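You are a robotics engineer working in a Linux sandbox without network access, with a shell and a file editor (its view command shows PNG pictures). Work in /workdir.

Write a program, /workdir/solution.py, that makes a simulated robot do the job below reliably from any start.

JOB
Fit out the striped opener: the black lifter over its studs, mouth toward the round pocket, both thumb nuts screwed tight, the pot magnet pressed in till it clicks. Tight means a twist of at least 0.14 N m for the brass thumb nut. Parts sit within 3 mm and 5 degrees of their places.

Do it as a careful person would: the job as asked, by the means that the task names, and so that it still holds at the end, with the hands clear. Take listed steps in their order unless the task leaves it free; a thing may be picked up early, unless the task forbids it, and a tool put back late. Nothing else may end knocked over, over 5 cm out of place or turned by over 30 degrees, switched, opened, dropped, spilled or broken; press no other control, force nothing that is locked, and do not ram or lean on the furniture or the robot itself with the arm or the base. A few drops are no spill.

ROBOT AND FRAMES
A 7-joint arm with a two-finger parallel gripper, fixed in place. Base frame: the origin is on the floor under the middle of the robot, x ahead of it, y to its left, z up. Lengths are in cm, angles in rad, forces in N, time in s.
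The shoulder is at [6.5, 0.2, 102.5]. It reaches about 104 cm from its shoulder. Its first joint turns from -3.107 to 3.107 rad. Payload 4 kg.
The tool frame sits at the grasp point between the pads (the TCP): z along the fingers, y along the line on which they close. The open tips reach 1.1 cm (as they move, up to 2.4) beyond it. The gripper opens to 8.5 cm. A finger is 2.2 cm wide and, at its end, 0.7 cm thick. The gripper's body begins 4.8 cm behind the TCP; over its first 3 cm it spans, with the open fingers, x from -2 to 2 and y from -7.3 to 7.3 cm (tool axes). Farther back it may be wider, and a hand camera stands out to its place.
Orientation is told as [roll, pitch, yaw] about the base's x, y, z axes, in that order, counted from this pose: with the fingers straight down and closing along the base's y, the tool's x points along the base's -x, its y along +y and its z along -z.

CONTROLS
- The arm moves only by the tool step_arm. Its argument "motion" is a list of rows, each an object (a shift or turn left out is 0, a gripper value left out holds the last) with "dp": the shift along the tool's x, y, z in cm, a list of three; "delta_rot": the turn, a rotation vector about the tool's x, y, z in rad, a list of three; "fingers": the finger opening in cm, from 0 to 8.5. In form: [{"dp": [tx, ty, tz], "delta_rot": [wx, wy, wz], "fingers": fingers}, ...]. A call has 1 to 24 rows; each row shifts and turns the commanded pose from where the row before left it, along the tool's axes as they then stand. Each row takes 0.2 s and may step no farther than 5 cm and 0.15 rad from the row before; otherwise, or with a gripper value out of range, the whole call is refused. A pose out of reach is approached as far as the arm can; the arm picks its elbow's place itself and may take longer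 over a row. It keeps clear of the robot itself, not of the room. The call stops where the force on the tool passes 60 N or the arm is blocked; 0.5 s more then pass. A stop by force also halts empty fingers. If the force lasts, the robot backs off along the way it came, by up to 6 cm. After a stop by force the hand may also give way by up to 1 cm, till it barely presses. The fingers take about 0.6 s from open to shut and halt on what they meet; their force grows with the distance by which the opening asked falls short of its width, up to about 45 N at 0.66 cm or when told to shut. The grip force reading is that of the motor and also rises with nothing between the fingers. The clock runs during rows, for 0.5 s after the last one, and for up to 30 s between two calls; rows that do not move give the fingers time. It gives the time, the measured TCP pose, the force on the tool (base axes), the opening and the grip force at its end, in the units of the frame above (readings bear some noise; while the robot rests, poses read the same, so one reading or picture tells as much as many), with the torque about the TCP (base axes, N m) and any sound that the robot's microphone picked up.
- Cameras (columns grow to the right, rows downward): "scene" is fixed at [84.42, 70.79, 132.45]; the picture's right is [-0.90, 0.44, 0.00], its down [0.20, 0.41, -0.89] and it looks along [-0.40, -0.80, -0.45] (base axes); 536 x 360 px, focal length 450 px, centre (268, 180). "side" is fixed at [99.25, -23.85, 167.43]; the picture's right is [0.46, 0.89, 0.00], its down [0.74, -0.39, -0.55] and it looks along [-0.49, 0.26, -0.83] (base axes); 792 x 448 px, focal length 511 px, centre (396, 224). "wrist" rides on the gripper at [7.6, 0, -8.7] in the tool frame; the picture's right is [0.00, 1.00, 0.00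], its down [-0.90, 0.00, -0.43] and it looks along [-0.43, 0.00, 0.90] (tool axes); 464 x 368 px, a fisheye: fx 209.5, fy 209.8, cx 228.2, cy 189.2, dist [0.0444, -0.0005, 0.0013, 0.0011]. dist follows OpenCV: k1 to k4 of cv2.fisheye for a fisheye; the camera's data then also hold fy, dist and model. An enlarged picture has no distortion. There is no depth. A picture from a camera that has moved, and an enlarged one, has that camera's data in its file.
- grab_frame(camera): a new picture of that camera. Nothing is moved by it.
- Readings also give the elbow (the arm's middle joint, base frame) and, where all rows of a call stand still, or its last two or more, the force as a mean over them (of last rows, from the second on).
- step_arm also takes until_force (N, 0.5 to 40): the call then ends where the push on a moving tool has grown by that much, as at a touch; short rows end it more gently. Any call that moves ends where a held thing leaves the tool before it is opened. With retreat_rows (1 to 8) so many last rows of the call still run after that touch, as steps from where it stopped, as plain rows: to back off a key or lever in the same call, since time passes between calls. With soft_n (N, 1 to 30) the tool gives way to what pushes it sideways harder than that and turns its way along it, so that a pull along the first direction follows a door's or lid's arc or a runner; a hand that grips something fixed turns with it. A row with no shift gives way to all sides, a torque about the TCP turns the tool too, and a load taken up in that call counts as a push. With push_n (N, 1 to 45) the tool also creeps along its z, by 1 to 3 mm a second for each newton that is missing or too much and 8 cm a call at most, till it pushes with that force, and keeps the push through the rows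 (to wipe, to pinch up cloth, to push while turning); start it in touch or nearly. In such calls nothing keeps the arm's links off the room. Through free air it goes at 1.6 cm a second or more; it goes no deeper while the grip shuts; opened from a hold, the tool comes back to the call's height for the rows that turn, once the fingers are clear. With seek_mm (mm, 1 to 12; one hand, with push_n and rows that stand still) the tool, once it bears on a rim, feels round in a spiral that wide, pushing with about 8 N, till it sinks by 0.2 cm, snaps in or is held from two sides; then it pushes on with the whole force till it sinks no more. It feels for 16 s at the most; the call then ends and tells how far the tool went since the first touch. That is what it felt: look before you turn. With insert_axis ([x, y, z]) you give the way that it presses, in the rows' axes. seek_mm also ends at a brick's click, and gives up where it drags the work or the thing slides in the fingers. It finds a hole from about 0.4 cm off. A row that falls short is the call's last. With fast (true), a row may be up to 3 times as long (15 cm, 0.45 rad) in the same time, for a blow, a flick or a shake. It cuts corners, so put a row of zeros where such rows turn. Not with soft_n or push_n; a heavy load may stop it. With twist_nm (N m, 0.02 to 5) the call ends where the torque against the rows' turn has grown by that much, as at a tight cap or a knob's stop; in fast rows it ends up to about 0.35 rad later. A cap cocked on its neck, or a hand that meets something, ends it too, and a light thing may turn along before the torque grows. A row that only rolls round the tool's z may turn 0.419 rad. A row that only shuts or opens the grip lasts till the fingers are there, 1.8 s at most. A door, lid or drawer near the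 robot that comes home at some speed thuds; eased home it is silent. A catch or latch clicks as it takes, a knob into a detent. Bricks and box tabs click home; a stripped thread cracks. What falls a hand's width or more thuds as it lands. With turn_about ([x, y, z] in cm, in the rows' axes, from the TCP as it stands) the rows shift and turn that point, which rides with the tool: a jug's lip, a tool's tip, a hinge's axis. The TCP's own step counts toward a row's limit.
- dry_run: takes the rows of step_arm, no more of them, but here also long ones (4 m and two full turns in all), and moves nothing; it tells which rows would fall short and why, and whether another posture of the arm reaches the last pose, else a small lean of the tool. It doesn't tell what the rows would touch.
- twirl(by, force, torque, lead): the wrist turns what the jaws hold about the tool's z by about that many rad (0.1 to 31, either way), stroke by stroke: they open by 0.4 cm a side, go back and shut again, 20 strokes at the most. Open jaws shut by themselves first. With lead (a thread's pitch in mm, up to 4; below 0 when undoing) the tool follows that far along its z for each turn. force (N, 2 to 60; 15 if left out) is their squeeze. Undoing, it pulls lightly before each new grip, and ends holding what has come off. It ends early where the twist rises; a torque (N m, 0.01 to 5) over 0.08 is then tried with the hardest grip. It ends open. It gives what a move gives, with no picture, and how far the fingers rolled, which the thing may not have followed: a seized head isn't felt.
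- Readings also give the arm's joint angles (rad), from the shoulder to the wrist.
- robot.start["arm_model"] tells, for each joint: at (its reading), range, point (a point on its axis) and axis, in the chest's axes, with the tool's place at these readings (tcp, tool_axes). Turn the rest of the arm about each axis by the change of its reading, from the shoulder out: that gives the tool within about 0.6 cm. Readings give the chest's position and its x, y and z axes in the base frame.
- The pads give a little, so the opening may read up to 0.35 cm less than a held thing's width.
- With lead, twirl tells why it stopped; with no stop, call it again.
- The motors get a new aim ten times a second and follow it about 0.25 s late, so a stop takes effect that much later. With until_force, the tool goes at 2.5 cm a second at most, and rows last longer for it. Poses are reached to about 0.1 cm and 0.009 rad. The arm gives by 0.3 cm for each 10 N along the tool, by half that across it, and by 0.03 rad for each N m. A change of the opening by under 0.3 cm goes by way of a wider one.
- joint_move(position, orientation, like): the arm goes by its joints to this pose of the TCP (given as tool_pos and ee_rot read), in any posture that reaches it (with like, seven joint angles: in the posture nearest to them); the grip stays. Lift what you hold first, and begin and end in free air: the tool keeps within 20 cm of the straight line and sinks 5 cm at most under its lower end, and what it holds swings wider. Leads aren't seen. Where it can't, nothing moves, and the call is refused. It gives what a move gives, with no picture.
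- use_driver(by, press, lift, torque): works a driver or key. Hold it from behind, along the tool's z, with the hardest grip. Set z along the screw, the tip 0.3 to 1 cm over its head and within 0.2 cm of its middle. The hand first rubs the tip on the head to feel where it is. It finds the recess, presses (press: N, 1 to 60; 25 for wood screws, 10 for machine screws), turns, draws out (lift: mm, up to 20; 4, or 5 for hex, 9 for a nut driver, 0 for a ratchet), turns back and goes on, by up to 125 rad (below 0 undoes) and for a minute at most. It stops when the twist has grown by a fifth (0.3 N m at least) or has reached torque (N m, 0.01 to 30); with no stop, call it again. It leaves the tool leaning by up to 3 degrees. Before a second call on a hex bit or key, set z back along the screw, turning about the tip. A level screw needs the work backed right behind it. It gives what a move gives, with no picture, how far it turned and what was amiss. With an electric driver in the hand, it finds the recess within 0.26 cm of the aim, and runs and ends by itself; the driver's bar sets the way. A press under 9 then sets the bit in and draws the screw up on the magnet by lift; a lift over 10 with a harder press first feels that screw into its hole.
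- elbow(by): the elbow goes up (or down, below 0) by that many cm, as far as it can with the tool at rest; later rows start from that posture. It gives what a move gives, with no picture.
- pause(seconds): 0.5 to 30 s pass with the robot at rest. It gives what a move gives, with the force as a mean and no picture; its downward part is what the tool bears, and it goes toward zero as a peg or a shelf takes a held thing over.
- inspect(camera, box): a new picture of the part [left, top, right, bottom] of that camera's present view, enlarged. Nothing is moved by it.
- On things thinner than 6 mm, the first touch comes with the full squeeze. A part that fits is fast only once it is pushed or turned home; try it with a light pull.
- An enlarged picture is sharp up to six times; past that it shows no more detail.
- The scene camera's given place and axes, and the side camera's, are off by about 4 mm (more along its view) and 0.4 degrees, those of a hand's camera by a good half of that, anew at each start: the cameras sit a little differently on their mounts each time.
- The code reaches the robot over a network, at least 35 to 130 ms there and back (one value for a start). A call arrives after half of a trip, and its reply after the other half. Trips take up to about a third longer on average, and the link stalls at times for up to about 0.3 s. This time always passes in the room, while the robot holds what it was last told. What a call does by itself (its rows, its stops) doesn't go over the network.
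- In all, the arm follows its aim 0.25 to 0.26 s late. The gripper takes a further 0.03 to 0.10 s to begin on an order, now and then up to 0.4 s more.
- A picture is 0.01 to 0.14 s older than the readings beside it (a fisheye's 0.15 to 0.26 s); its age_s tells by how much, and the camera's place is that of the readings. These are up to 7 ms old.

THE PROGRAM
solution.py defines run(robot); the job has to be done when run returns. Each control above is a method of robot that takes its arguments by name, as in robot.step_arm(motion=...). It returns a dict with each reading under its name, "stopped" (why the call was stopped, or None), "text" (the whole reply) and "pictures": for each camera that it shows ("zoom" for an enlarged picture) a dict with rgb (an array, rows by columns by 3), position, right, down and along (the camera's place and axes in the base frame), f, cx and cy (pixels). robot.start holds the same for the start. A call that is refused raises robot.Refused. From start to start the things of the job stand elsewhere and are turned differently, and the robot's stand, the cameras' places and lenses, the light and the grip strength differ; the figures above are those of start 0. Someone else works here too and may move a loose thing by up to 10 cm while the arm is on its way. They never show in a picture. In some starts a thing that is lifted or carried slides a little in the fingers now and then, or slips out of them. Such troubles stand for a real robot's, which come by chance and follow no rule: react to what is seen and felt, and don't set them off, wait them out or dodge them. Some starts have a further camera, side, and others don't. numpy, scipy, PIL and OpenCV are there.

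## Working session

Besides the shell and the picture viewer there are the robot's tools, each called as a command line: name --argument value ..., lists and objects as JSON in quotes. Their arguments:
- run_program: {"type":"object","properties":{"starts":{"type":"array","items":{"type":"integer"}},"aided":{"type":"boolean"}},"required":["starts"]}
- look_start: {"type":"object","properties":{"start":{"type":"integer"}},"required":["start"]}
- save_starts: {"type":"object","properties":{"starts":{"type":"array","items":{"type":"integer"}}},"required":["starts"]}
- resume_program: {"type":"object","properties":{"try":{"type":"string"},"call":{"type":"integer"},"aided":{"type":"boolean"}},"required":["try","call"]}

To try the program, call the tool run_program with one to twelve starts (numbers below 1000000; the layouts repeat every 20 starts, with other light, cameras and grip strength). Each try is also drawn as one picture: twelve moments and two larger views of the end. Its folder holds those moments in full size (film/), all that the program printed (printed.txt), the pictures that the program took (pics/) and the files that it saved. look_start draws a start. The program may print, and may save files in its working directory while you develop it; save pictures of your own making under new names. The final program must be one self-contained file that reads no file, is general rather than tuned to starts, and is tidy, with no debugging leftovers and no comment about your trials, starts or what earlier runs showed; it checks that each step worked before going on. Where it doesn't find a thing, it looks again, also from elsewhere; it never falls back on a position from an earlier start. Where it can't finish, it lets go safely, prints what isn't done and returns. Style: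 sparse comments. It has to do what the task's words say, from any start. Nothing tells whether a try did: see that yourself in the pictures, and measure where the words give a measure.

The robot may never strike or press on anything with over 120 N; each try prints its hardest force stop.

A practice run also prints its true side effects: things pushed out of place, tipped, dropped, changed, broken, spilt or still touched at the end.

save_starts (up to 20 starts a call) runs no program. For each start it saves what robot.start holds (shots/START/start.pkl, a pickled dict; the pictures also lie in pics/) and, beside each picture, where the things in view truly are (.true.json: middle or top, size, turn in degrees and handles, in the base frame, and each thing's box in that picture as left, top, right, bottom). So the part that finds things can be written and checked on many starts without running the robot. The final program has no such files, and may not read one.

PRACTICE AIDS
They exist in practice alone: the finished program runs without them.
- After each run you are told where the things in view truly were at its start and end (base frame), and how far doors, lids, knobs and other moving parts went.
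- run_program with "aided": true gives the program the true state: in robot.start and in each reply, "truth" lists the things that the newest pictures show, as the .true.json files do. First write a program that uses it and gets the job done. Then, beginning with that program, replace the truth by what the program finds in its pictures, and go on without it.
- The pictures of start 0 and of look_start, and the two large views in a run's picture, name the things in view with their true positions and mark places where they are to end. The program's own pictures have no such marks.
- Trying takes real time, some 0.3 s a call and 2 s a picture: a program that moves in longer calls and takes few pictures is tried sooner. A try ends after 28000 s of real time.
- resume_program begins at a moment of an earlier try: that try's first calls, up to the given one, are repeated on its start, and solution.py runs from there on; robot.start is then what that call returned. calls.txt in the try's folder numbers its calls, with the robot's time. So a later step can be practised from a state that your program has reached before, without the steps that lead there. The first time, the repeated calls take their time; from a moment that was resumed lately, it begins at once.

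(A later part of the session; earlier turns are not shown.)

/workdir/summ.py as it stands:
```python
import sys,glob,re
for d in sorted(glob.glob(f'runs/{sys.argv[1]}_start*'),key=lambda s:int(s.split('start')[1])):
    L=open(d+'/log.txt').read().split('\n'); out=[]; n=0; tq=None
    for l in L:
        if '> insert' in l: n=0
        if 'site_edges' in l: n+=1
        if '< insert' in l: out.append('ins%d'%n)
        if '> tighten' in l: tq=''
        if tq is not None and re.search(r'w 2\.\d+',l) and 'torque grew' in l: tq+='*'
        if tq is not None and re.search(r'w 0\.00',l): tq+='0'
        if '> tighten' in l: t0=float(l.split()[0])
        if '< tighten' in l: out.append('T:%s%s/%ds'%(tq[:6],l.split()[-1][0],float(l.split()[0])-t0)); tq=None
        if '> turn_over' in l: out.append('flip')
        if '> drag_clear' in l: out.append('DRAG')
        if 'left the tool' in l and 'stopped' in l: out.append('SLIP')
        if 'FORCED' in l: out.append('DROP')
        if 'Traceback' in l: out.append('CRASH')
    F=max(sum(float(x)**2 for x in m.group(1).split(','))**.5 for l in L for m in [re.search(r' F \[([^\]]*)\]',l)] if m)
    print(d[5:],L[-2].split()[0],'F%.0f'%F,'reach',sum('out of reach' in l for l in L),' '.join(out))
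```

run_program --starts '[1041,1043,1045,1046,1047,1050,1052,1054,1057,1059,1049,1051]' --aided true

```text
start 1041: the program ran to its end; ended at 763 s after 260 calls; force stops 0; side effects: none; picture: runs/030_start1041/film.png
truly, at the start (base frame, cm): black lifter middle [47.4, -23.1, 84.1], turned 174.0 degrees; brass thumb nut middle [48.9, 26.5, 83.8], turned 176.0 degrees; brass thumb nut middle [37.6, 12.9, 83.8], turned 139.0 degrees; pot magnet middle [53.8, 26.8, 83.6], turned -112.0 degrees; striped opener middle [49.5, 3.5, 85.9], turned -90.0 degrees
truly, at the end (base frame, cm): black lifter middle [49.5, -0.9, 87.2], turned -90.0 degrees; brass thumb nut middle [54.4, 0.0, 87.3], turned 120.0 degrees; brass thumb nut middle [44.6, 0.0, 87.3], turned 94.0 degrees; pot magnet middle [49.6, -7.0, 85.9], turned -151.0 degrees; striped opener middle [49.5, 3.5, 85.8], turned -90.0 degrees; battery pack middle [77.5, -3.9, 93.5], turned -90.0 degrees; hand brush middle [73.2, -18.0, 86.9], turned -90.0 degrees; orbital sander middle [77.5, 0.7, 90.3], turned -90.0 degrees; sander switch middle [76.8, 8.7, 94.3], slid to 0.0 (shut 0.0, open 1.4); sander pad middle [77.5, 4.5, 83.7], turned to -0.0 degrees (shut 0.0, open 360.0); home key middle [82.2, -17.9, 87.1], slid to -0.0 (shut 0.0, open 0.3); straight bit middle [70.8, 19.3, 83.4], turned -6.0 degrees; bit change key middle [82.2, -23.1, 87.1], slid to -0.0 (shut 0.0, open 0.3); jog forward key middle [86.0, -20.5, 87.1], slid to -0.0 (shut 0.0, open 0.3); jog down key middle [86.0, -23.9, 87.1], slid to -0.0 (shut 0.0, open 0.3); jog left key middle [89.2, -17.1, 87.1], slid to -0.0 (shut 0.0, open 0.3)
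truly, parts that move: sander switch slides from 0 (shut) to 14 (open) mm: 0 at the start, 0 to 0 on the way, 0 at the end; battery latch turns from 0 (shut) to 60 (open) degrees: 0 at the start, 0 to 0 on the way, 0 at the end; sander pad turns from 0 (shut) to 360 (open) degrees: -0 at the start, -0 to -0 on the way, -0 at the end; router switch turns from 0 (shut) to 30 (open) degrees: -0 at the start, -0 to -0 on the way, -0 at the end; home key slides from 0 (shut) to 3 (open) mm: -0 at the start, -0 to -0 on the way, -0 at the end; bit change key slides from 0 (shut) to 3 (open) mm: -0 at the start, -0 to -0 on the way, -0 at the end; jog forward key slides from 0 (shut) to 3 (open) mm: -0 at the start, -0 to -0 on the way, -0 at the end; bit height handwheel turns from 0 (shut) to 360 (open) degrees: -0 at the start, -0 to -0 on the way, -0 at the end
The opener is fitted out.

start 1043: the program ran to its end; ended at 921 s after 366 calls; force stops 0; side effects: none; picture: runs/030_start1043/film.png
truly, at the start (base frame, cm): black lifter middle [55.7, -22.5, 84.1], turned -152.0 degrees; brass thumb nut middle [44.3, 2.2, 83.8], turned -71.0 degrees; brass thumb nut middle [65.3, 30.6, 83.8], turned 60.0 degrees; pot magnet middle [52.7, 21.8, 83.6], turned -147.0 degrees; striped opener middle [54.5, 3.5, 85.9], turned -90.0 degrees
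truly, at the end (base frame, cm): black lifter middle [54.4, -0.9, 87.2], turned -90.0 degrees; brass thumb nut middle [59.4, 0.0, 87.3], turned -100.0 degrees; brass thumb nut middle [49.6, 0.0, 87.3], turned -83.0 degrees; pot magnet middle [54.4, -7.0, 85.9], turned 165.0 degrees; striped opener middle [54.5, 3.5, 85.8], turned -90.0 degrees; battery pack middle [82.5, -3.9, 93.5], turned -90.0 degrees; hand brush middle [78.2, -18.0, 86.9], turned -90.0 degrees; orbital sander middle [82.5, 0.7, 90.3], turned -90.0 degrees; sander switch middle [81.8, 8.7, 94.3], slid to 0.0 (shut 0.0, open 1.4); sander pad middle [82.5, 4.5, 83.7], turned to -0.0 degrees (shut 0.0, open 360.0); home key middle [87.2, -17.9, 87.1], slid to -0.0 (shut 0.0, open 0.3); straight bit middle [75.8, 19.3, 83.4], turned -6.0 degrees; bit change key middle [87.2, -23.1, 87.1], slid to -0.0 (shut 0.0, open 0.3); jog forward key middle [91.0, -20.5, 87.1], slid to -0.0 (shut 0.0, open 0.3); jog down key middle [91.0, -23.9, 87.1], slid to -0.0 (shut 0.0, open 0.3); jog left key middle [94.2, -17.1, 87.1], slid to -0.0 (shut 0.0, open 0.3)
truly, parts that move: sander switch slides from 0 (shut) to 14 (open) mm: 0 at the start, 0 to 0 on the way, 0 at the end; battery latch turns from 0 (shut) to 60 (open) degrees: 0 at the start, 0 to 0 on the way, 0 at the end; sander pad turns from 0 (shut) to 360 (open) degrees: -0 at the start, -0 to -0 on the way, -0 at the end; router switch turns from 0 (shut) to 30 (open) degrees: -0 at the start, -0 to -0 on the way, -0 at the end; home key slides from 0 (shut) to 3 (open) mm: -0 at the start, -0 to -0 on the way, -0 at the end; bit change key slides from 0 (shut) to 3 (open) mm: -0 at the start, -0 to -0 on the way, -0 at the end; jog forward key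 slides from 0 (shut) to 3 (open) mm: -0 at the start, -0 to -0 on the way, -0 at the end; bit height handwheel turns from 0 (shut) to 360 (open) degrees: -0 at the start, -0 to -0 on the way, -0 at the end
Could not yet put the lifter over the studs: it slipped out.
Could not yet screw the second thumb nut tight: it has moved.
Could not yet screw the second thumb nut tight: it slipped out.
Could not yet press the magnet in: it slipped out.
The opener is fitted out.

start 1045: the program ran to its end; ended at 837 s after 302 calls; force stops 0; side effects: none; picture: runs/030_start1045/film.png
truly, at the start (base frame, cm): black lifter middle [49.7, -17.6, 84.1], turned 87.0 degrees; brass thumb nut middle [55.4, 34.8, 83.8], turned -74.0 degrees; brass thumb nut middle [39.4, 8.2, 83.8], turned -153.0 degrees; pot magnet middle [47.2, 22.1, 83.6], turned -96.0 degrees; striped opener middle [49.5, 3.5, 85.9], turned -90.0 degrees; hand brush middle [73.2, -18.0, 86.9], turned -90.0 degrees; battery latch middle [77.5, -7.7, 92.1], turned to 0.0 degrees (shut 0.0, open 60.0); battery pack middle [77.5, -3.9, 93.5], turned -90.0 degrees; sander switch middle [76.8, 8.7, 94.3], slid to 0.0 (shut 0.0, open 1.4); orbital sander middle [77.5, 0.7, 90.3], turned -90.0 degrees; home key middle [82.2, -17.9, 87.1], slid to -0.0 (shut 0.0, open 0.3)
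truly, at the end (base frame, cm): black lifter middle [49.4, -1.0, 87.2], turned -90.0 degrees; brass thumb nut middle [54.4, 0.0, 87.3], turned -139.0 degrees; brass thumb nut middle [44.6, 0.0, 87.3], turned 179.0 degrees; pot magnet middle [49.4, -7.0, 85.9], turned 165.0 degrees; striped opener middle [49.5, 3.5, 85.8], turned -90.0 degrees; battery pack middle [77.5, -3.9, 93.5], turned -90.0 degrees; hand brush middle [73.2, -18.0, 86.9], turned -90.0 degrees; orbital sander middle [77.5, 0.7, 90.3], turned -90.0 degrees; sander switch middle [76.8, 8.7, 94.3], slid to 0.0 (shut 0.0, open 1.4); sander pad middle [77.5, 4.5, 83.7], turned to -0.0 degrees (shut 0.0, open 360.0); straight bit middle [70.8, 19.3, 83.4], turned -6.0 degrees; bit change key middle [82.2, -23.1, 87.1], slid to -0.0 (shut 0.0, open 0.3); jog down key middle [86.0, -23.9, 87.1], slid to -0.0 (shut 0.0, open 0.3); jog left key middle [89.2, -17.1, 87.1], slid to -0.0 (shut 0.0, open 0.3); router switch middle [82.0, 20.0, 88.7], turned to -0.0 degrees (shut 0.0, open 30.0); usb lead middle [92.9, -2.7, 95.9]
truly, parts that move: battery latch turns from 0 (shut) to 60 (open) degrees: 0 at the start, 0 to 0 on the way, 0 at the end; sander switch slides from 0 (shut) to 14 (open) mm: 0 at the start, 0 to 0 on the way, 0 at the end; home key slides from 0 (shut) to 3 (open) mm: -0 at the start, -0 to -0 on the way, -0 at the end; sander pad turns from 0 (shut) to 360 (open) degrees: -0 at the start, -0 to -0 on the way, -0 at the end; router switch turns from 0 (shut) to 30 (open) degrees: -0 at the start, -0 to -0 on the way, -0 at the end; bit change key slides from 0 (shut) to 3 (open) mm: -0 at the start, -0 to -0 on the way, -0 at the end; jog forward key slides from 0 (shut) to 3 (open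) mm: -0 at the start, -0 to -0 on the way, -0 at the end; bit height handwheel turns from 0 (shut) to 360 (open) degrees: -0 at the start, -0 to -0 on the way, -0 at the end
Could not yet put the lifter over the studs: it slipped out.
Could not yet put the lifter over the studs: it has moved.
Could not yet screw the first thumb nut tight: it slipped out.
The opener is fitted out.

start 1046: the program ran to its end; ended at 772 s after 273 calls; force stops 0; side effects: none; picture: runs/030_start1046/film.png
truly, at the start (base frame, cm): black lifter middle [58.6, -12.5, 84.1], turned 75.0 degrees; brass thumb nut middle [61.2, 42.8, 83.8], turned -134.0 degrees; brass thumb nut middle [49.2, 8.5, 83.8], turned -111.0 degrees; pot magnet middle [58.0, 32.4, 83.6], turned 86.0 degrees
truly, at the end (base frame, cm): black lifter middle [59.4, 4.1, 87.2], turned -90.0 degrees; brass thumb nut middle [64.4, 4.9, 87.3], turned 173.0 degrees; brass thumb nut middle [54.6, 5.0, 87.3], turned -131.0 degrees; pot magnet middle [59.4, -2.0, 85.9], turned 54.0 degrees; striped opener middle [59.5, 8.5, 85.8], turned -90.0 degrees; battery pack middle [87.5, 1.1, 93.5], turned -90.0 degrees; hand brush middle [83.2, -13.0, 86.9], turned -90.0 degrees; orbital sander middle [87.5, 5.7, 90.3], turned -90.0 degrees; sander switch middle [86.8, 13.7, 94.3], slid to 0.0 (shut 0.0, open 1.4); sander pad middle [87.5, 9.5, 83.7], turned to -0.0 degrees (shut 0.0, open 360.0); home key middle [92.2, -12.9, 87.1], slid to -0.0 (shut 0.0, open 0.3); straight bit middle [80.8, 24.3, 83.4], turned -6.0 degrees; bit change key middle [92.2, -18.1, 87.1], slid to -0.0 (shut 0.0, open 0.3); jog forward key middle [96.0, -15.5, 87.1], slid to -0.0 (shut 0.0, open 0.3); jog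 down key middle [96.0, -18.9, 87.1], slid to -0.0 (shut 0.0, open 0.3); jog left key middle [99.2, -12.1, 87.1], slid to -0.0 (shut 0.0, open 0.3)
truly, parts that move: sander switch slides from 0 (shut) to 14 (open) mm: 0 at the start, 0 to 0 on the way, 0 at the end; battery latch turns from 0 (shut) to 60 (open) degrees: 0 at the start, 0 to 0 on the way, 0 at the end; sander pad turns from 0 (shut) to 360 (open) degrees: -0 at the start, -0 to -0 on the way, -0 at the end; router switch turns from 0 (shut) to 30 (open) degrees: -0 at the start, -0 to -0 on the way, -0 at the end; home key slides from 0 (shut) to 3 (open) mm: -0 at the start, -0 to -0 on the way, -0 at the end; bit change key slides from 0 (shut) to 3 (open) mm: -0 at the start, -0 to -0 on the way, -0 at the end; jog forward key slides from 0 (shut) to 3 (open) mm: -0 at the start, -0 to -0 on the way, -0 at the end; bit height handwheel turns from 0 (shut) to 360 (open) degrees: -0 at the start, -0 to -0 on the way, -0 at the end
The opener is fitted out.

start 1047: the program ran to its end; ended at 827 s after 311 calls; force stops 0; side effects: none; picture: runs/030_start1047/film.png
truly, at the start (base frame, cm): black lifter middle [58.5, -11.1, 84.1], turned 110.0 degrees; brass thumb nut middle [44.3, 13.5, 83.8], turned -43.0 degrees; brass thumb nut middle [45.5, 31.3, 83.8], turned -91.0 degrees; pot magnet middle [57.0, 38.6, 83.6], turned 21.0 degrees; striped opener middle [54.5, 13.5, 85.9], turned -90.0 degrees
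truly, at the end (base frame, cm): black lifter middle [54.4, 9.0, 87.2], turned -90.0 degrees; brass thumb nut middle [59.4, 9.9, 87.3], turned -54.0 degrees; brass thumb nut middle [49.6, 9.9, 87.3], turned 156.0 degrees; pot magnet middle [54.5, 2.9, 85.9], turned -7.0 degrees; striped opener middle [54.5, 13.4, 85.8], turned -90.0 degrees; battery pack middle [82.5, 6.1, 93.5], turned -90.0 degrees; battery latch middle [82.5, 2.3, 92.1], turned to 0.0 degrees (shut 0.0, open 60.0); hand brush middle [78.2, -8.0, 86.9], turned -90.0 degrees; orbital sander middle [82.5, 10.7, 90.3], turned -90.0 degrees; sander switch middle [81.8, 18.7, 94.3], slid to 0.0 (shut 0.0, open 1.4); sander pad middle [82.5, 14.5, 83.7], turned to -0.0 degrees (shut 0.0, open 360.0); home key middle [87.2, -7.9, 87.1], slid to -0.0 (shut 0.0, open 0.3); straight bit middle [75.8, 29.3, 83.4], turned -6.0 degrees; bit change key middle [87.2, -13.1, 87.1], slid to -0.0 (shut 0.0, open 0.3); jog forward key middle [91.0, -10.5, 87.1], slid to -0.0 (shut 0.0, open 0.3); jog down key middle [91.0, -13.9, 87.1], slid to -0.0 (shut 0.0, open 0.3)
truly, parts that move: sander switch slides from 0 (shut) to 14 (open) mm: 0 at the start, 0 to 0 on the way, 0 at the end; battery latch turns from 0 (shut) to 60 (open) degrees: 0 at the start, 0 to 0 on the way, 0 at the end; sander pad turns from 0 (shut) to 360 (open) degrees: -0 at the start, -0 to -0 on the way, -0 at the end; router switch turns from 0 (shut) to 30 (open) degrees: -0 at the start, -0 to -0 on the way, -0 at the end; home key slides from 0 (shut) to 3 (open) mm: -0 at the start, -0 to -0 on the way, -0 at the end; bit change key slides from 0 (shut) to 3 (open) mm: -0 at the start, -0 to -0 on the way, -0 at the end; jog forward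 key slides from 0 (shut) to 3 (open) mm: -0 at the start, -0 to -0 on the way, -0 at the end; bit height handwheel turns from 0 (shut) to 360 (open) degrees: -0 at the start, -0 to -0 on the way, -0 at the end
Could not yet put the lifter over the studs: it has moved.
The opener is fitted out.

start 1050: the program ran to its end; ended at 808 s after 311 calls; force stops 0; side effects: none; picture: runs/030_start1050/film.png
truly, at the start (base frame, cm): black lifter middle [57.2, -14.5, 84.1], turned 118.0 degrees; brass thumb nut middle [37.8, 9.9, 83.8], turned -152.0 degrees; brass thumb nut middle [57.2, 37.1, 83.8], turned 99.0 degrees; pot magnet middle [48.3, 26.4, 83.6], turned 120.0 degrees; striped opener middle [49.5, 8.5, 85.9], turned -90.0 degrees; sander switch middle [76.8, 13.7, 94.3], slid to 0.0 (shut 0.0, open 1.4); straight bit middle [70.8, 24.3, 83.4], turned -6.0 degrees; battery pack middle [77.5, 1.1, 93.5], turned -90.0 degrees; orbital sander middle [77.5, 5.7, 90.3], turned -90.0 degrees; battery latch middle [77.5, -2.7, 92.1], turned to 0.0 degrees (shut 0.0, open 60.0); sander pad middle [77.5, 9.5, 83.7], turned to -0.0 degrees (shut 0.0, open 360.0); router switch middle [82.0, 25.0, 88.7], turned to -0.0 degrees (shut 0.0, open 30.0); charger plug middle [92.3, 3.3, 112.8], turned -50.0 degrees; hand brush middle [73.2, -13.0, 86.9], turned -90.0 degrees
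truly, at the end (base frame, cm): black lifter middle [49.4, 4.0, 87.2], turned -90.0 degrees; brass thumb nut middle [44.6, 5.0, 87.3], turned 180.0 degrees; brass thumb nut middle [54.4, 4.9, 87.3], turned 43.0 degrees; pot magnet middle [49.4, -2.1, 85.9], turned 30.0 degrees; striped opener middle [49.5, 8.4, 85.8], turned -90.0 degrees; battery pack middle [77.5, 1.1, 93.5], turned -90.0 degrees; battery latch middle [77.5, -2.7, 92.1], turned to 0.0 degrees (shut 0.0, open 60.0); hand brush middle [73.2, -13.0, 86.9], turned -90.0 degrees; orbital sander middle [77.5, 5.7, 90.3], turned -90.0 degrees; sander switch middle [76.8, 13.7, 94.3], slid to 0.0 (shut 0.0, open 1.4); sander pad middle [77.5, 9.5, 83.7], turned to -0.0 degrees (shut 0.0, open 360.0); home key middle [82.2, -12.9, 87.1], slid to -0.0 (shut 0.0, open 0.3); straight bit middle [70.8, 24.3, 83.4], turned -6.0 degrees; jog forward key middle [86.0, -15.5, 87.1], slid to -0.0 (shut 0.0, open 0.3); jog left key middle [89.2, -12.1, 87.1], slid to -0.0 (shut 0.0, open 0.3); router switch middle [82.0, 25.0, 88.7], turned to -0.0 degrees (shut 0.0, open 30.0)
truly, parts that move: sander switch slides from 0 (shut) to 14 (open) mm: 0 at the start, 0 to 0 on the way, 0 at the end; battery latch turns from 0 (shut) to 60 (open) degrees: 0 at the start, 0 to 0 on the way, 0 at the end; sander pad turns from 0 (shut) to 360 (open) degrees: -0 at the start, -0 to -0 on the way, -0 at the end; router switch turns from 0 (shut) to 30 (open) degrees: -0 at the start, -0 to -0 on the way, -0 at the end; home key slides from 0 (shut) to 3 (open) mm: -0 at the start, -0 to -0 on the way, -0 at the end; bit change key slides from 0 (shut) to 3 (open) mm: -0 at the start, -0 to -0 on the way, -0 at the end; jog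 forward key slides from 0 (shut) to 3 (open) mm: -0 at the start, -0 to -0 on the way, -0 at the end; bit height handwheel turns from 0 (shut) to 360 (open) degrees: -0 at the start, -0 to -0 on the way, -0 at the end
Could not yet screw the first thumb nut tight: it slipped out.
The opener is fitted out.

start 1052: the program ran to its end; ended at 767 s after 277 calls; force stops 0; side effects: none; picture: runs/030_start1052/film.png
truly, at the start (base frame, cm): black lifter middle [45.8, -8.6, 84.1], turned 142.0 degrees; brass thumb nut middle [52.5, 33.6, 83.8], turned 159.0 degrees; brass thumb nut middle [42.4, 10.8, 83.8], turned -172.0 degrees; pot magnet middle [54.5, 43.9, 83.6], turned -51.0 degrees; striped opener middle [54.5, 13.5, 85.9], turned -90.0 degrees
truly, at the end (base frame, cm): black lifter middle [54.5, 9.0, 87.2], turned -90.0 degrees; brass thumb nut middle [59.4, 10.0, 87.3], turned 116.0 degrees; brass thumb nut middle [49.6, 9.9, 87.3], turned 166.0 degrees; pot magnet middle [54.6, 2.9, 85.9], turned -89.0 degrees; striped opener middle [54.5, 13.4, 85.8], turned -90.0 degrees; battery pack middle [82.5, 6.1, 93.5], turned -90.0 degrees; battery latch middle [82.5, 2.3, 92.1], turned to 0.0 degrees (shut 0.0, open 60.0); hand brush middle [78.2, -8.0, 86.9], turned -90.0 degrees; orbital sander middle [82.5, 10.7, 90.3], turned -90.0 degrees; sander switch middle [81.8, 18.7, 94.3], slid to 0.0 (shut 0.0, open 1.4); sander pad middle [82.5, 14.5, 83.7], turned to -0.0 degrees (shut 0.0, open 360.0); home key middle [87.2, -7.9, 87.1], slid to -0.0 (shut 0.0, open 0.3); straight bit middle [75.8, 29.3, 83.4], turned -6.0 degrees; bit change key middle [87.2, -13.1, 87.1], slid to -0.0 (shut 0.0, open 0.3); jog forward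 key middle [91.0, -10.5, 87.1], slid to -0.0 (shut 0.0, open 0.3); jog down key middle [91.0, -13.9, 87.1], slid to -0.0 (shut 0.0, open 0.3)
truly, parts that move: sander switch slides from 0 (shut) to 14 (open) mm: 0 at the start, 0 to 0 on the way, 0 at the end; battery latch turns from 0 (shut) to 60 (open) degrees: 0 at the start, 0 to 0 on the way, 0 at the end; sander pad turns from 0 (shut) to 360 (open) degrees: -0 at the start, -0 to -0 on the way, -0 at the end; router switch turns from 0 (shut) to 30 (open) degrees: -0 at the start, -0 to -0 on the way, -0 at the end; home key slides from 0 (shut) to 3 (open) mm: -0 at the start, -0 to -0 on the way, -0 at the end; bit change key slides from 0 (shut) to 3 (open) mm: -0 at the start, -0 to -0 on the way, -0 at the end; jog forward key slides from 0 (shut) to 3 (open) mm: -0 at the start, -0 to -0 on the way, -0 at the end; bit height handwheel turns from 0 (shut) to 360 (open) degrees: -0 at the start, -0 to -0 on the way, -0 at the end
Could not yet put the lifter over the studs: it has moved.
The opener is fitted out.

start 1054: the program ran to its end; ended at 744 s after 269 calls; force stops 0; side effects: none; picture: runs/030_start1054/film.png
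truly, at the start (base frame, cm): black lifter middle [58.6, -10.1, 84.1], turned 20.0 degrees; brass thumb nut middle [49.4, 6.5, 83.8], turned 52.0 degrees; brass thumb nut middle [64.8, 34.9, 83.8], turned 133.0 degrees; pot magnet middle [58.5, 34.9, 83.6], turned 88.0 degrees
truly, at the end (base frame, cm): black lifter middle [59.4, 9.1, 87.2], turned -90.0 degrees; brass thumb nut middle [64.4, 10.0, 87.3], turned 32.0 degrees; brass thumb nut middle [54.6, 10.0, 87.3], turned 87.0 degrees; pot magnet middle [59.4, 3.0, 85.9], turned 60.0 degrees; striped opener middle [59.5, 13.5, 85.8], turned -90.0 degrees; battery pack middle [87.5, 6.1, 93.5], turned -90.0 degrees; battery latch middle [87.5, 2.3, 92.1], turned to 0.0 degrees (shut 0.0, open 60.0); hand brush middle [83.2, -8.0, 86.9], turned -90.0 degrees; orbital sander middle [87.5, 10.7, 90.3], turned -90.0 degrees; sander switch middle [86.8, 18.7, 94.3], slid to 0.0 (shut 0.0, open 1.4); sander pad middle [87.5, 14.5, 83.7], turned to -0.0 degrees (shut 0.0, open 360.0); home key middle [92.2, -7.9, 87.1], slid to -0.0 (shut 0.0, open 0.3); straight bit middle [80.8, 29.3, 83.4], turned -6.0 degrees; bit change key middle [92.2, -13.1, 87.1], slid to -0.0 (shut 0.0, open 0.3); jog forward key middle [96.0, -10.5, 87.1], slid to -0.0 (shut 0.0, open 0.3); jog down key middle [96.0, -13.9, 87.1], slid to -0.0 (shut 0.0, open 0.3)
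truly, parts that move: sander switch slides from 0 (shut) to 14 (open) mm: 0 at the start, 0 to 0 on the way, 0 at the end; battery latch turns from 0 (shut) to 60 (open) degrees: 0 at the start, 0 to 0 on the way, 0 at the end; sander pad turns from 0 (shut) to 360 (open) degrees: -0 at the start, -0 to -0 on the way, -0 at the end; router switch turns from 0 (shut) to 30 (open) degrees: -0 at the start, -0 to -0 on the way, -0 at the end; home key slides from 0 (shut) to 3 (open) mm: -0 at the start, -0 to -0 on the way, -0 at the end; bit change key slides from 0 (shut) to 3 (open) mm: -0 at the start, -0 to -0 on the way, -0 at the end; jog forward key slides from 0 (shut) to 3 (open) mm: -0 at the start, -0 to -0 on the way, -0 at the end; bit height handwheel turns from 0 (shut) to 360 (open) degrees: -0 at the start, -0 to -0 on the way, -0 at the end
The opener is fitted out.

start 1057: the program ran to its end; ended at 799 s after 304 calls; force stops 0; side effects: none; picture: runs/030_start1057/film.png
truly, at the start (base frame, cm): black lifter middle [60.9, -16.4, 84.1], turned -99.0 degrees; brass thumb nut middle [56.2, 32.6, 83.8], turned 104.0 degrees; brass thumb nut middle [55.4, 39.4, 83.8], turned 30.0 degrees; pot magnet middle [49.2, 7.4, 83.6], turned 6.0 degrees
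truly, at the end (base frame, cm): black lifter middle [59.4, 4.0, 87.2], turned -90.0 degrees; brass thumb nut middle [54.6, 5.0, 87.3], turned 52.0 degrees; brass thumb nut middle [64.4, 5.0, 87.3], turned -29.0 degrees; pot magnet middle [59.5, -2.0, 85.9], turned 8.0 degrees; striped opener middle [59.5, 8.5, 85.8], turned -90.0 degrees; battery pack middle [87.5, 1.1, 93.5], turned -90.0 degrees; battery latch middle [87.5, -2.7, 92.1], turned to 0.0 degrees (shut 0.0, open 60.0); hand brush middle [83.2, -13.0, 86.9], turned -90.0 degrees; orbital sander middle [87.5, 5.7, 90.3], turned -90.0 degrees; sander switch middle [86.8, 13.7, 94.3], slid to 0.0 (shut 0.0, open 1.4); sander pad middle [87.5, 9.5, 83.7], turned to -0.0 degrees (shut 0.0, open 360.0); home key middle [92.2, -12.9, 87.1], slid to -0.0 (shut 0.0, open 0.3); straight bit middle [80.8, 24.3, 83.4], turned -6.0 degrees; jog forward key middle [96.0, -15.5, 87.1], slid to -0.0 (shut 0.0, open 0.3); jog left key middle [99.2, -12.1, 87.1], slid to -0.0 (shut 0.0, open 0.3); router switch middle [92.0, 25.0, 88.7], turned to -0.0 degrees (shut 0.0, open 30.0)
truly, parts that move: sander switch slides from 0 (shut) to 14 (open) mm: 0 at the start, 0 to 0 on the way, 0 at the end; battery latch turns from 0 (shut) to 60 (open) degrees: 0 at the start, 0 to 0 on the way, 0 at the end; sander pad turns from 0 (shut) to 360 (open) degrees: -0 at the start, -0 to -0 on the way, -0 at the end; router switch turns from 0 (shut) to 30 (open) degrees: -0 at the start, -0 to -0 on the way, -0 at the end; home key slides from 0 (shut) to 3 (open) mm: -0 at the start, -0 to -0 on the way, -0 at the end; bit change key slides from 0 (shut) to 3 (open) mm: -0 at the start, -0 to -0 on the way, -0 at the end; jog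 forward key slides from 0 (shut) to 3 (open) mm: -0 at the start, -0 to -0 on the way, -0 at the end; bit height handwheel turns from 0 (shut) to 360 (open) degrees: -0 at the start, -0 to -0 on the way, -0 at the end
The opener is fitted out.

start 1059: the program ran to its end; ended at 993 s after 429 calls; force stops 0; side effects: none; picture: runs/030_start1059/film.png
truly, at the start (base frame, cm): black lifter middle [61.9, -20.3, 84.1], turned 130.0 degrees; brass thumb nut middle [57.3, 30.2, 83.8], turned -177.0 degrees; brass thumb nut middle [49.2, 3.5, 83.8], turned 172.0 degrees; pot magnet middle [63.8, 23.9, 83.6], turned -162.0 degrees; striped opener middle [59.5, 3.5, 85.9], turned -90.0 degrees
truly, at the end (base frame, cm): black lifter middle [59.4, -1.0, 87.2], turned -90.0 degrees; brass thumb nut middle [64.4, 0.0, 87.3], turned 124.0 degrees; brass thumb nut middle [54.6, 0.0, 87.3], turned 109.0 degrees; pot magnet middle [59.5, -7.0, 85.9], turned 161.0 degrees; striped opener middle [59.5, 3.5, 85.8], turned -90.0 degrees; battery pack middle [87.5, -3.9, 93.5], turned -90.0 degrees; battery latch middle [87.5, -7.7, 92.1], turned to 0.0 degrees (shut 0.0, open 60.0); hand brush middle [83.2, -18.0, 86.9], turned -90.0 degrees; orbital sander middle [87.5, 0.7, 90.3], turned -90.0 degrees; sander switch middle [86.8, 8.7, 94.3], slid to 0.0 (shut 0.0, open 1.4); sander pad middle [87.5, 4.5, 83.7], turned to -0.0 degrees (shut 0.0, open 360.0); home key middle [92.2, -17.9, 87.1], slid to -0.0 (shut 0.0, open 0.3); straight bit middle [80.8, 19.3, 83.4], turned -6.0 degrees; bit change key middle [92.2, -23.1, 87.1], slid to -0.0 (shut 0.0, open 0.3); jog forward key middle [96.0, -20.5, 87.1], slid to -0.0 (shut 0.0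, open 0.3); jog down key middle [96.0, -23.9, 87.1], slid to -0.0 (shut 0.0, open 0.3)
truly, parts that move: sander switch slides from 0 (shut) to 14 (open) mm: 0 at the start, 0 to 0 on the way, 0 at the end; battery latch turns from 0 (shut) to 60 (open) degrees: 0 at the start, 0 to 0 on the way, 0 at the end; sander pad turns from 0 (shut) to 360 (open) degrees: -0 at the start, -0 to -0 on the way, -0 at the end; router switch turns from 0 (shut) to 30 (open) degrees: -0 at the start, -0 to -0 on the way, -0 at the end; home key slides from 0 (shut) to 3 (open) mm: -0 at the start, -0 to -0 on the way, -0 at the end; bit change key slides from 0 (shut) to 3 (open) mm: -0 at the start, -0 to -0 on the way, -0 at the end; jog forward key slides from 0 (shut) to 3 (open) mm: -0 at the start, -0 to -0 on the way, -0 at the end; bit height handwheel turns from 0 (shut) to 360 (open) degrees: -0 at the start, -0 to -0 on the way, -0 at the end
Could not yet screw the first thumb nut tight: it slipped out.
Could not yet screw the second thumb nut tight: it slipped out.
Could not yet screw the second thumb nut tight: it slipped out.
The opener is fitted out.

start 1049: the program ran to its end; ended at 970 s after 387 calls; force stops 0; side effects: none; picture: runs/030_start1049/film.png
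truly, at the start (base frame, cm): black lifter middle [63.9, -16.9, 84.1], turned -84.0 degrees; brass thumb nut middle [47.7, 38.4, 83.8], turned -161.0 degrees; brass thumb nut middle [52.4, -9.7, 83.8], turned -17.0 degrees; pot magnet middle [43.6, 18.1, 83.6], turned -79.0 degrees; striped opener middle [54.5, 8.5, 85.9], turned -90.0 degrees
truly, at the end (base frame, cm): black lifter middle [54.4, 4.0, 87.2], turned -90.0 degrees; brass thumb nut middle [49.6, 5.0, 87.3], turned 127.0 degrees; brass thumb nut middle [59.4, 4.9, 87.3], turned 52.0 degrees; pot magnet middle [54.4, -2.1, 85.9], turned -81.0 degrees; striped opener middle [54.5, 8.4, 85.8], turned -90.0 degrees; battery pack middle [82.5, 1.1, 93.5], turned -90.0 degrees; battery latch middle [82.5, -2.7, 92.1], turned to 0.0 degrees (shut 0.0, open 60.0); hand brush middle [78.2, -13.0, 86.9], turned -90.0 degrees; orbital sander middle [82.5, 5.7, 90.3], turned -90.0 degrees; sander switch middle [81.8, 13.7, 94.3], slid to 0.0 (shut 0.0, open 1.4); sander pad middle [82.5, 9.5, 83.7], turned to -0.0 degrees (shut 0.0, open 360.0); straight bit middle [75.8, 24.3, 83.4], turned -6.0 degrees; jog down key middle [91.0, -18.9, 87.1], slid to -0.0 (shut 0.0, open 0.3); router switch middle [87.0, 25.0, 88.7], turned to -0.0 degrees (shut 0.0, open 30.0); usb lead middle [97.9, 2.3, 95.9]; charger lead middle [98.4, 3.9, 97.2]
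truly, parts that move: sander switch slides from 0 (shut) to 14 (open) mm: 0 at the start, 0 to 0 on the way, 0 at the end; battery latch turns from 0 (shut) to 60 (open) degrees: 0 at the start, 0 to 0 on the way, 0 at the end; sander pad turns from 0 (shut) to 360 (open) degrees: -0 at the start, -0 to -0 on the way, -0 at the end; router switch turns from 0 (shut) to 30 (open) degrees: -0 at the start, -0 to -0 on the way, -0 at the end; home key slides from 0 (shut) to 3 (open) mm: -0 at the start, -0 to -0 on the way, -0 at the end; jog down key slides from 0 (shut) to 3 (open) mm: -0 at the start, -0 to -0 on the way, -0 at the end; bit height handwheel turns from 0 (shut) to 360 (open) degrees: -0 at the start, -0 to -0 on the way, -0 at the end; jog up key slides from 0 (shut) to 3 (open) mm: -0 at the start, -0 to -0 on the way, -0 at the end
Could not yet screw the first thumb nut tight: it slipped out.
Could not yet screw the second thumb nut tight: it slipped out.
The opener is fitted out.

start 1051: the program ran to its end; ended at 866 s after 345 calls; force stops 0; side effects: none; picture: runs/030_start1051/film.png
truly, at the start (base frame, cm): black lifter middle [57.1, -14.7, 84.1], turned -54.0 degrees; brass thumb nut middle [56.9, 39.1, 83.8], turned 176.0 degrees; brass thumb nut middle [65.3, 30.6, 83.8], turned -151.0 degrees; pot magnet middle [47.7, 13.3, 83.6], turned -36.0 degrees; striped opener middle [59.5, 8.5, 85.9], turned -90.0 degrees
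truly, at the end (base frame, cm): black lifter middle [59.4, 4.0, 87.2], turned -90.0 degrees; brass thumb nut middle [64.4, 4.9, 87.3], turned 102.0 degrees; brass thumb nut middle [54.6, 5.0, 87.3], turned 160.0 degrees; pot magnet middle [59.4, -2.0, 85.9], turned -58.0 degrees; striped opener middle [59.5, 8.5, 85.8], turned -90.0 degrees; battery pack middle [87.5, 1.1, 93.5], turned -90.0 degrees; hand brush middle [83.2, -13.0, 86.9], turned -90.0 degrees; orbital sander middle [87.5, 5.7, 90.3], turned -90.0 degrees; sander switch middle [86.8, 13.7, 94.3], slid to 0.0 (shut 0.0, open 1.4); sander pad middle [87.5, 9.5, 83.7], turned to -0.0 degrees (shut 0.0, open 360.0); home key middle [92.2, -12.9, 87.1], slid to -0.0 (shut 0.0, open 0.3); straight bit middle [80.8, 24.3, 83.4], turned -6.0 degrees; bit change key middle [92.2, -18.1, 87.1], slid to -0.0 (shut 0.0, open 0.3); jog forward key middle [96.0, -15.5, 87.1], slid to -0.0 (shut 0.0, open 0.3); jog down key middle [96.0, -18.9, 87.1], slid to -0.0 (shut 0.0, open 0.3); jog left key middle [99.2, -12.1, 87.1], slid to -0.0 (shut 0.0, open 0.3)
truly, parts that move: sander switch slides from 0 (shut) to 14 (open) mm: 0 at the start, 0 to 0 on the way, 0 at the end; battery latch turns from 0 (shut) to 60 (open) degrees: 0 at the start, 0 to 0 on the way, 0 at the end; sander pad turns from 0 (shut) to 360 (open) degrees: -0 at the start, -0 to -0 on the way, -0 at the end; router switch turns from 0 (shut) to 30 (open) degrees: -0 at the start, -0 to -0 on the way, -0 at the end; home key slides from 0 (shut) to 3 (open) mm: -0 at the start, -0 to -0 on the way, -0 at the end; bit change key slides from 0 (shut) to 3 (open) mm: -0 at the start, -0 to -0 on the way, -0 at the end; jog forward key slides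 from 0 (shut) to 3 (open) mm: -0 at the start, -0 to -0 on the way, -0 at the end; bit height handwheel turns from 0 (shut) to 360 (open) degrees: -0 at the start, -0 to -0 on the way, -0 at the end
The opener is fitted out.
```

```bash
cd /workdir; cp main.py main_030.py; python3 summ.py 030; for s in 1041 1047; do grep -n "site_edges\|look_at_held\|> insert\|< insert\|stopped\|< inspect_seated" runs/030_start$s/log.txt | sed 's/ j \[[^]]*\]//' | cut -c1-170 | head -22; done
```

```text
030_start1041 763.2 F4 reach 0 ins1 ins1 T:**T/33s ins1 T:**T/36s ins1
030_start1043 921.0 F5 reach 0 SLIP ins1 ins1 T:**T/36s SLIP flip ins1 T:**T/34s SLIP ins1
030_start1045 837.2 F4 reach 0 SLIP ins1 SLIP ins1 T:**T/33s ins1 T:**T/36s ins1
030_start1046 772.3 F4 reach 0 ins1 ins1 T:**T/34s ins1 T:**T/34s ins1
030_start1047 826.7 F6 reach 0 ins1 ins1 T:**T/29s ins2 T:**T/76s ins1
030_start1049 969.6 F5 reach 0 ins1 SLIP ins1 T:**T/32s SLIP flip flip ins1 T:**T/56s ins1
030_start1050 808.2 F4 reach 0 ins1 SLIP ins1 T:**T/60s ins1 T:**T/33s ins1
030_start1051 866.0 F4 reach 0 ins1 ins1 T:**T/80s ins1 T:**T/85s ins1
030_start1052 767.3 F5 reach 0 ins1 ins1 T:**T/30s ins1 T:**T/30s ins1
030_start1054 743.6 F4 reach 0 ins1 ins1 T:**T/29s ins1 T:**T/32s ins1
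030_start1057 799.4 F4 reach 0 ins1 ins1 T:**T/31s ins1 T:**T/55s ins2
030_start1059 992.9 F3 reach 0 ins1 SLIP flip ins1 T:**T/37s SLIP flip flip SLIP ins1 T:**T/29s ins1
70:  98.7   > insert  <[3.55, 0.0, 1.1] y0.0 t0.0> 1.400
73: 103.4     < fit [V15] site_edges [<[49.52, 3.54, 86.16] y-89.9 t0.0>, m0.58/230]
75: 103.4     < look_at_held 0.650 [-0.03, 0.03, 1.96] pitch -0.233
78: 106.5     < look_at_held 0.596 [-0.04, 0.02, 1.96] pitch -0.253
80: 111.7     . [49.55, 0.07, 89.24] [0.0, -0.005, -1.572] F [0.3, -0.1, -0.3] T [0.03, 0.08, 0.04] w 3.780 stopped in row 14: the force on the tool changed by as much as
82: 112.7   < insert None
92: 119.2   < inspect_seated <[0.01, 0.06, -0.03] y-0.0 t0.3>
127: 153.1   > insert  <[3.55, 4.91, 1.85] y0.0 t0.0> 0.450
131: 159.5     < fit [V28] site_edges [<[49.53, 3.51, 86.16] y-89.8 t0.0>, m0.73/97]
133: 159.5     < look_at_held 0.904 [-0.04, 0.03, 2.05] pitch 0.175
136: 161.9     < look_at_held 0.900 [-0.01, -0.01, 2.05] pitch 0.182
144: 170.0   < insert None
154: 176.5   < inspect_seated <[-0.0, -0.04, 0.49] y1.6 t0.2>
172: 348.7     . [54.39, -0.03, 89.36] [-0.004, -0.003, 1.035] F [-0.2, 0.4, -0.2] T [-0.01, 0.0, 0.01] w 3.220 fingers rolled: 11.903 | strokes: 6 | stopped: the twist a
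187: 367.2     . [54.45, -0.03, 89.43] [0.0, 0.0, -2.95] F [-0.2, 0.7, -0.2] T [-0.01, 0.01, -0.01] w 2.200 stopped in row 6: the torque grew by the amount asked; the com
199: 383.5     . [54.43, -0.02, 89.45] [-0.002, 0.0, -2.944] F [-1.1, -1.0, -0.4] T [0.04, 0.0, -0.04] w 2.150 stopped in row 10: the torque grew by the amount asked; the
212: 392.0   < inspect_seated <[0.0, -0.03, -0.07] y2.0 t1.2>
247: 423.8   > insert  <[3.55, -4.91, 1.85] y0.0 t0.0> 0.450
250: 429.0     < fit [V43] site_edges [<[49.57, 3.5, 86.16] y-90.0 t0.0>, m0.75/97]
252: 429.0     < look_at_held 0.905 [-0.03, 0.0, 2.0] pitch -0.110
255: 431.5     < look_at_held 0.896 [-0.02, 0.03, 2.0] pitch -0.110
263: 440.0     . [44.69, -0.01, 90.01] [0.0, 0.0, -3.142] F [0.4, 0.0, -0.1] T [0.03, 0.02, -0.01] w 2.170 stopped in row 7: the force on the tool changed by as much as w
93: 128.2   > insert  <[3.55, 0.0, 1.1] y0.0 t0.0> 1.400
97: 135.6     < fit [V20] site_edges [<[54.55, 13.45, 86.17] y-90.1 t0.0>, m0.63/226]
99: 135.6     < look_at_held 0.672 [-0.24, 0.04, 1.88] pitch -0.342
102: 138.9     < look_at_held 0.589 [-0.23, 0.04, 1.88] pitch -0.360
106: 145.8     . [54.45, 10.2, 89.16] [-0.005, -0.005, -1.569] F [0.1, 0.3, -0.4] T [-0.01, -0.05, -0.01] w 3.810 stopped in row 14: the force on the tool changed by as m
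108: 146.9   < insert None
118: 153.3   < inspect_seated <[0.01, -0.04, 0.03] y0.1 t0.4>
155: 191.3   > insert  <[3.55, 4.91, 1.85] y0.0 t0.0> 0.450
158: 195.9     < fit [V33] site_edges [<[54.57, 13.5, 86.17] y-90.0 t0.0>, m0.72/103]
160: 195.9     < look_at_held 0.904 [0.31, 0.04, 2.11] pitch 0.018
163: 198.6     < look_at_held 0.917 [0.3, 0.04, 2.11] pitch 0.024
173: 208.6   < insert None
183: 215.2   < inspect_seated <[0.0, -0.01, 0.59] y2.9 t1.6>
203: 395.4     . [59.41, 9.96, 89.55] [0.0, 0.004, -3.08] F [-0.1, -0.2, 0.0] T [0.0, 0.0, -0.03] w 3.250 fingers rolled: 0.035 | strokes: 2 | stopped: the twist at the w
217: 411.4     . [59.38, 9.92, 89.45] [-0.002, -0.002, -2.814] F [-1.3, 0.3, -0.4] T [-0.01, -0.02, -0.06] w 2.160 stopped in row 7: the torque grew by the amount asked; 
229: 425.2     . [59.39, 9.95, 89.43] [0.0, -0.001, -2.433] F [-0.7, 0.6, -0.2] T [-0.04, 0.03, -0.02] w 2.200 stopped in row 3: the torque grew by the amount asked; the 
242: 433.3   < inspect_seated <[0.02, -0.01, 0.01] y1.7 t0.7>
279: 469.3   > insert  <[3.55, -4.91, 1.85] y0.0 t0.0> 0.450
283: 476.4     < fit [V48] site_edges [<[54.55, 13.46, 86.17] y-90.2 t0.0>, m0.74/99]
285: 476.4     < look_at_held 0.900 [0.07, 0.04, 1.99] pitch 0.071
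288: 478.9     < look_at_held 0.898 [0.03, 0.03, 1.99] pitch 0.070
291: 483.3     . [49.65, 9.98, 90.25] [0.002, 0.001, -2.941] F [-0.3, -0.1, 0.0] T [0.02, -0.08, 0.01] w 2.130 stopped in row 7: the force on the tool changed by as much 
```

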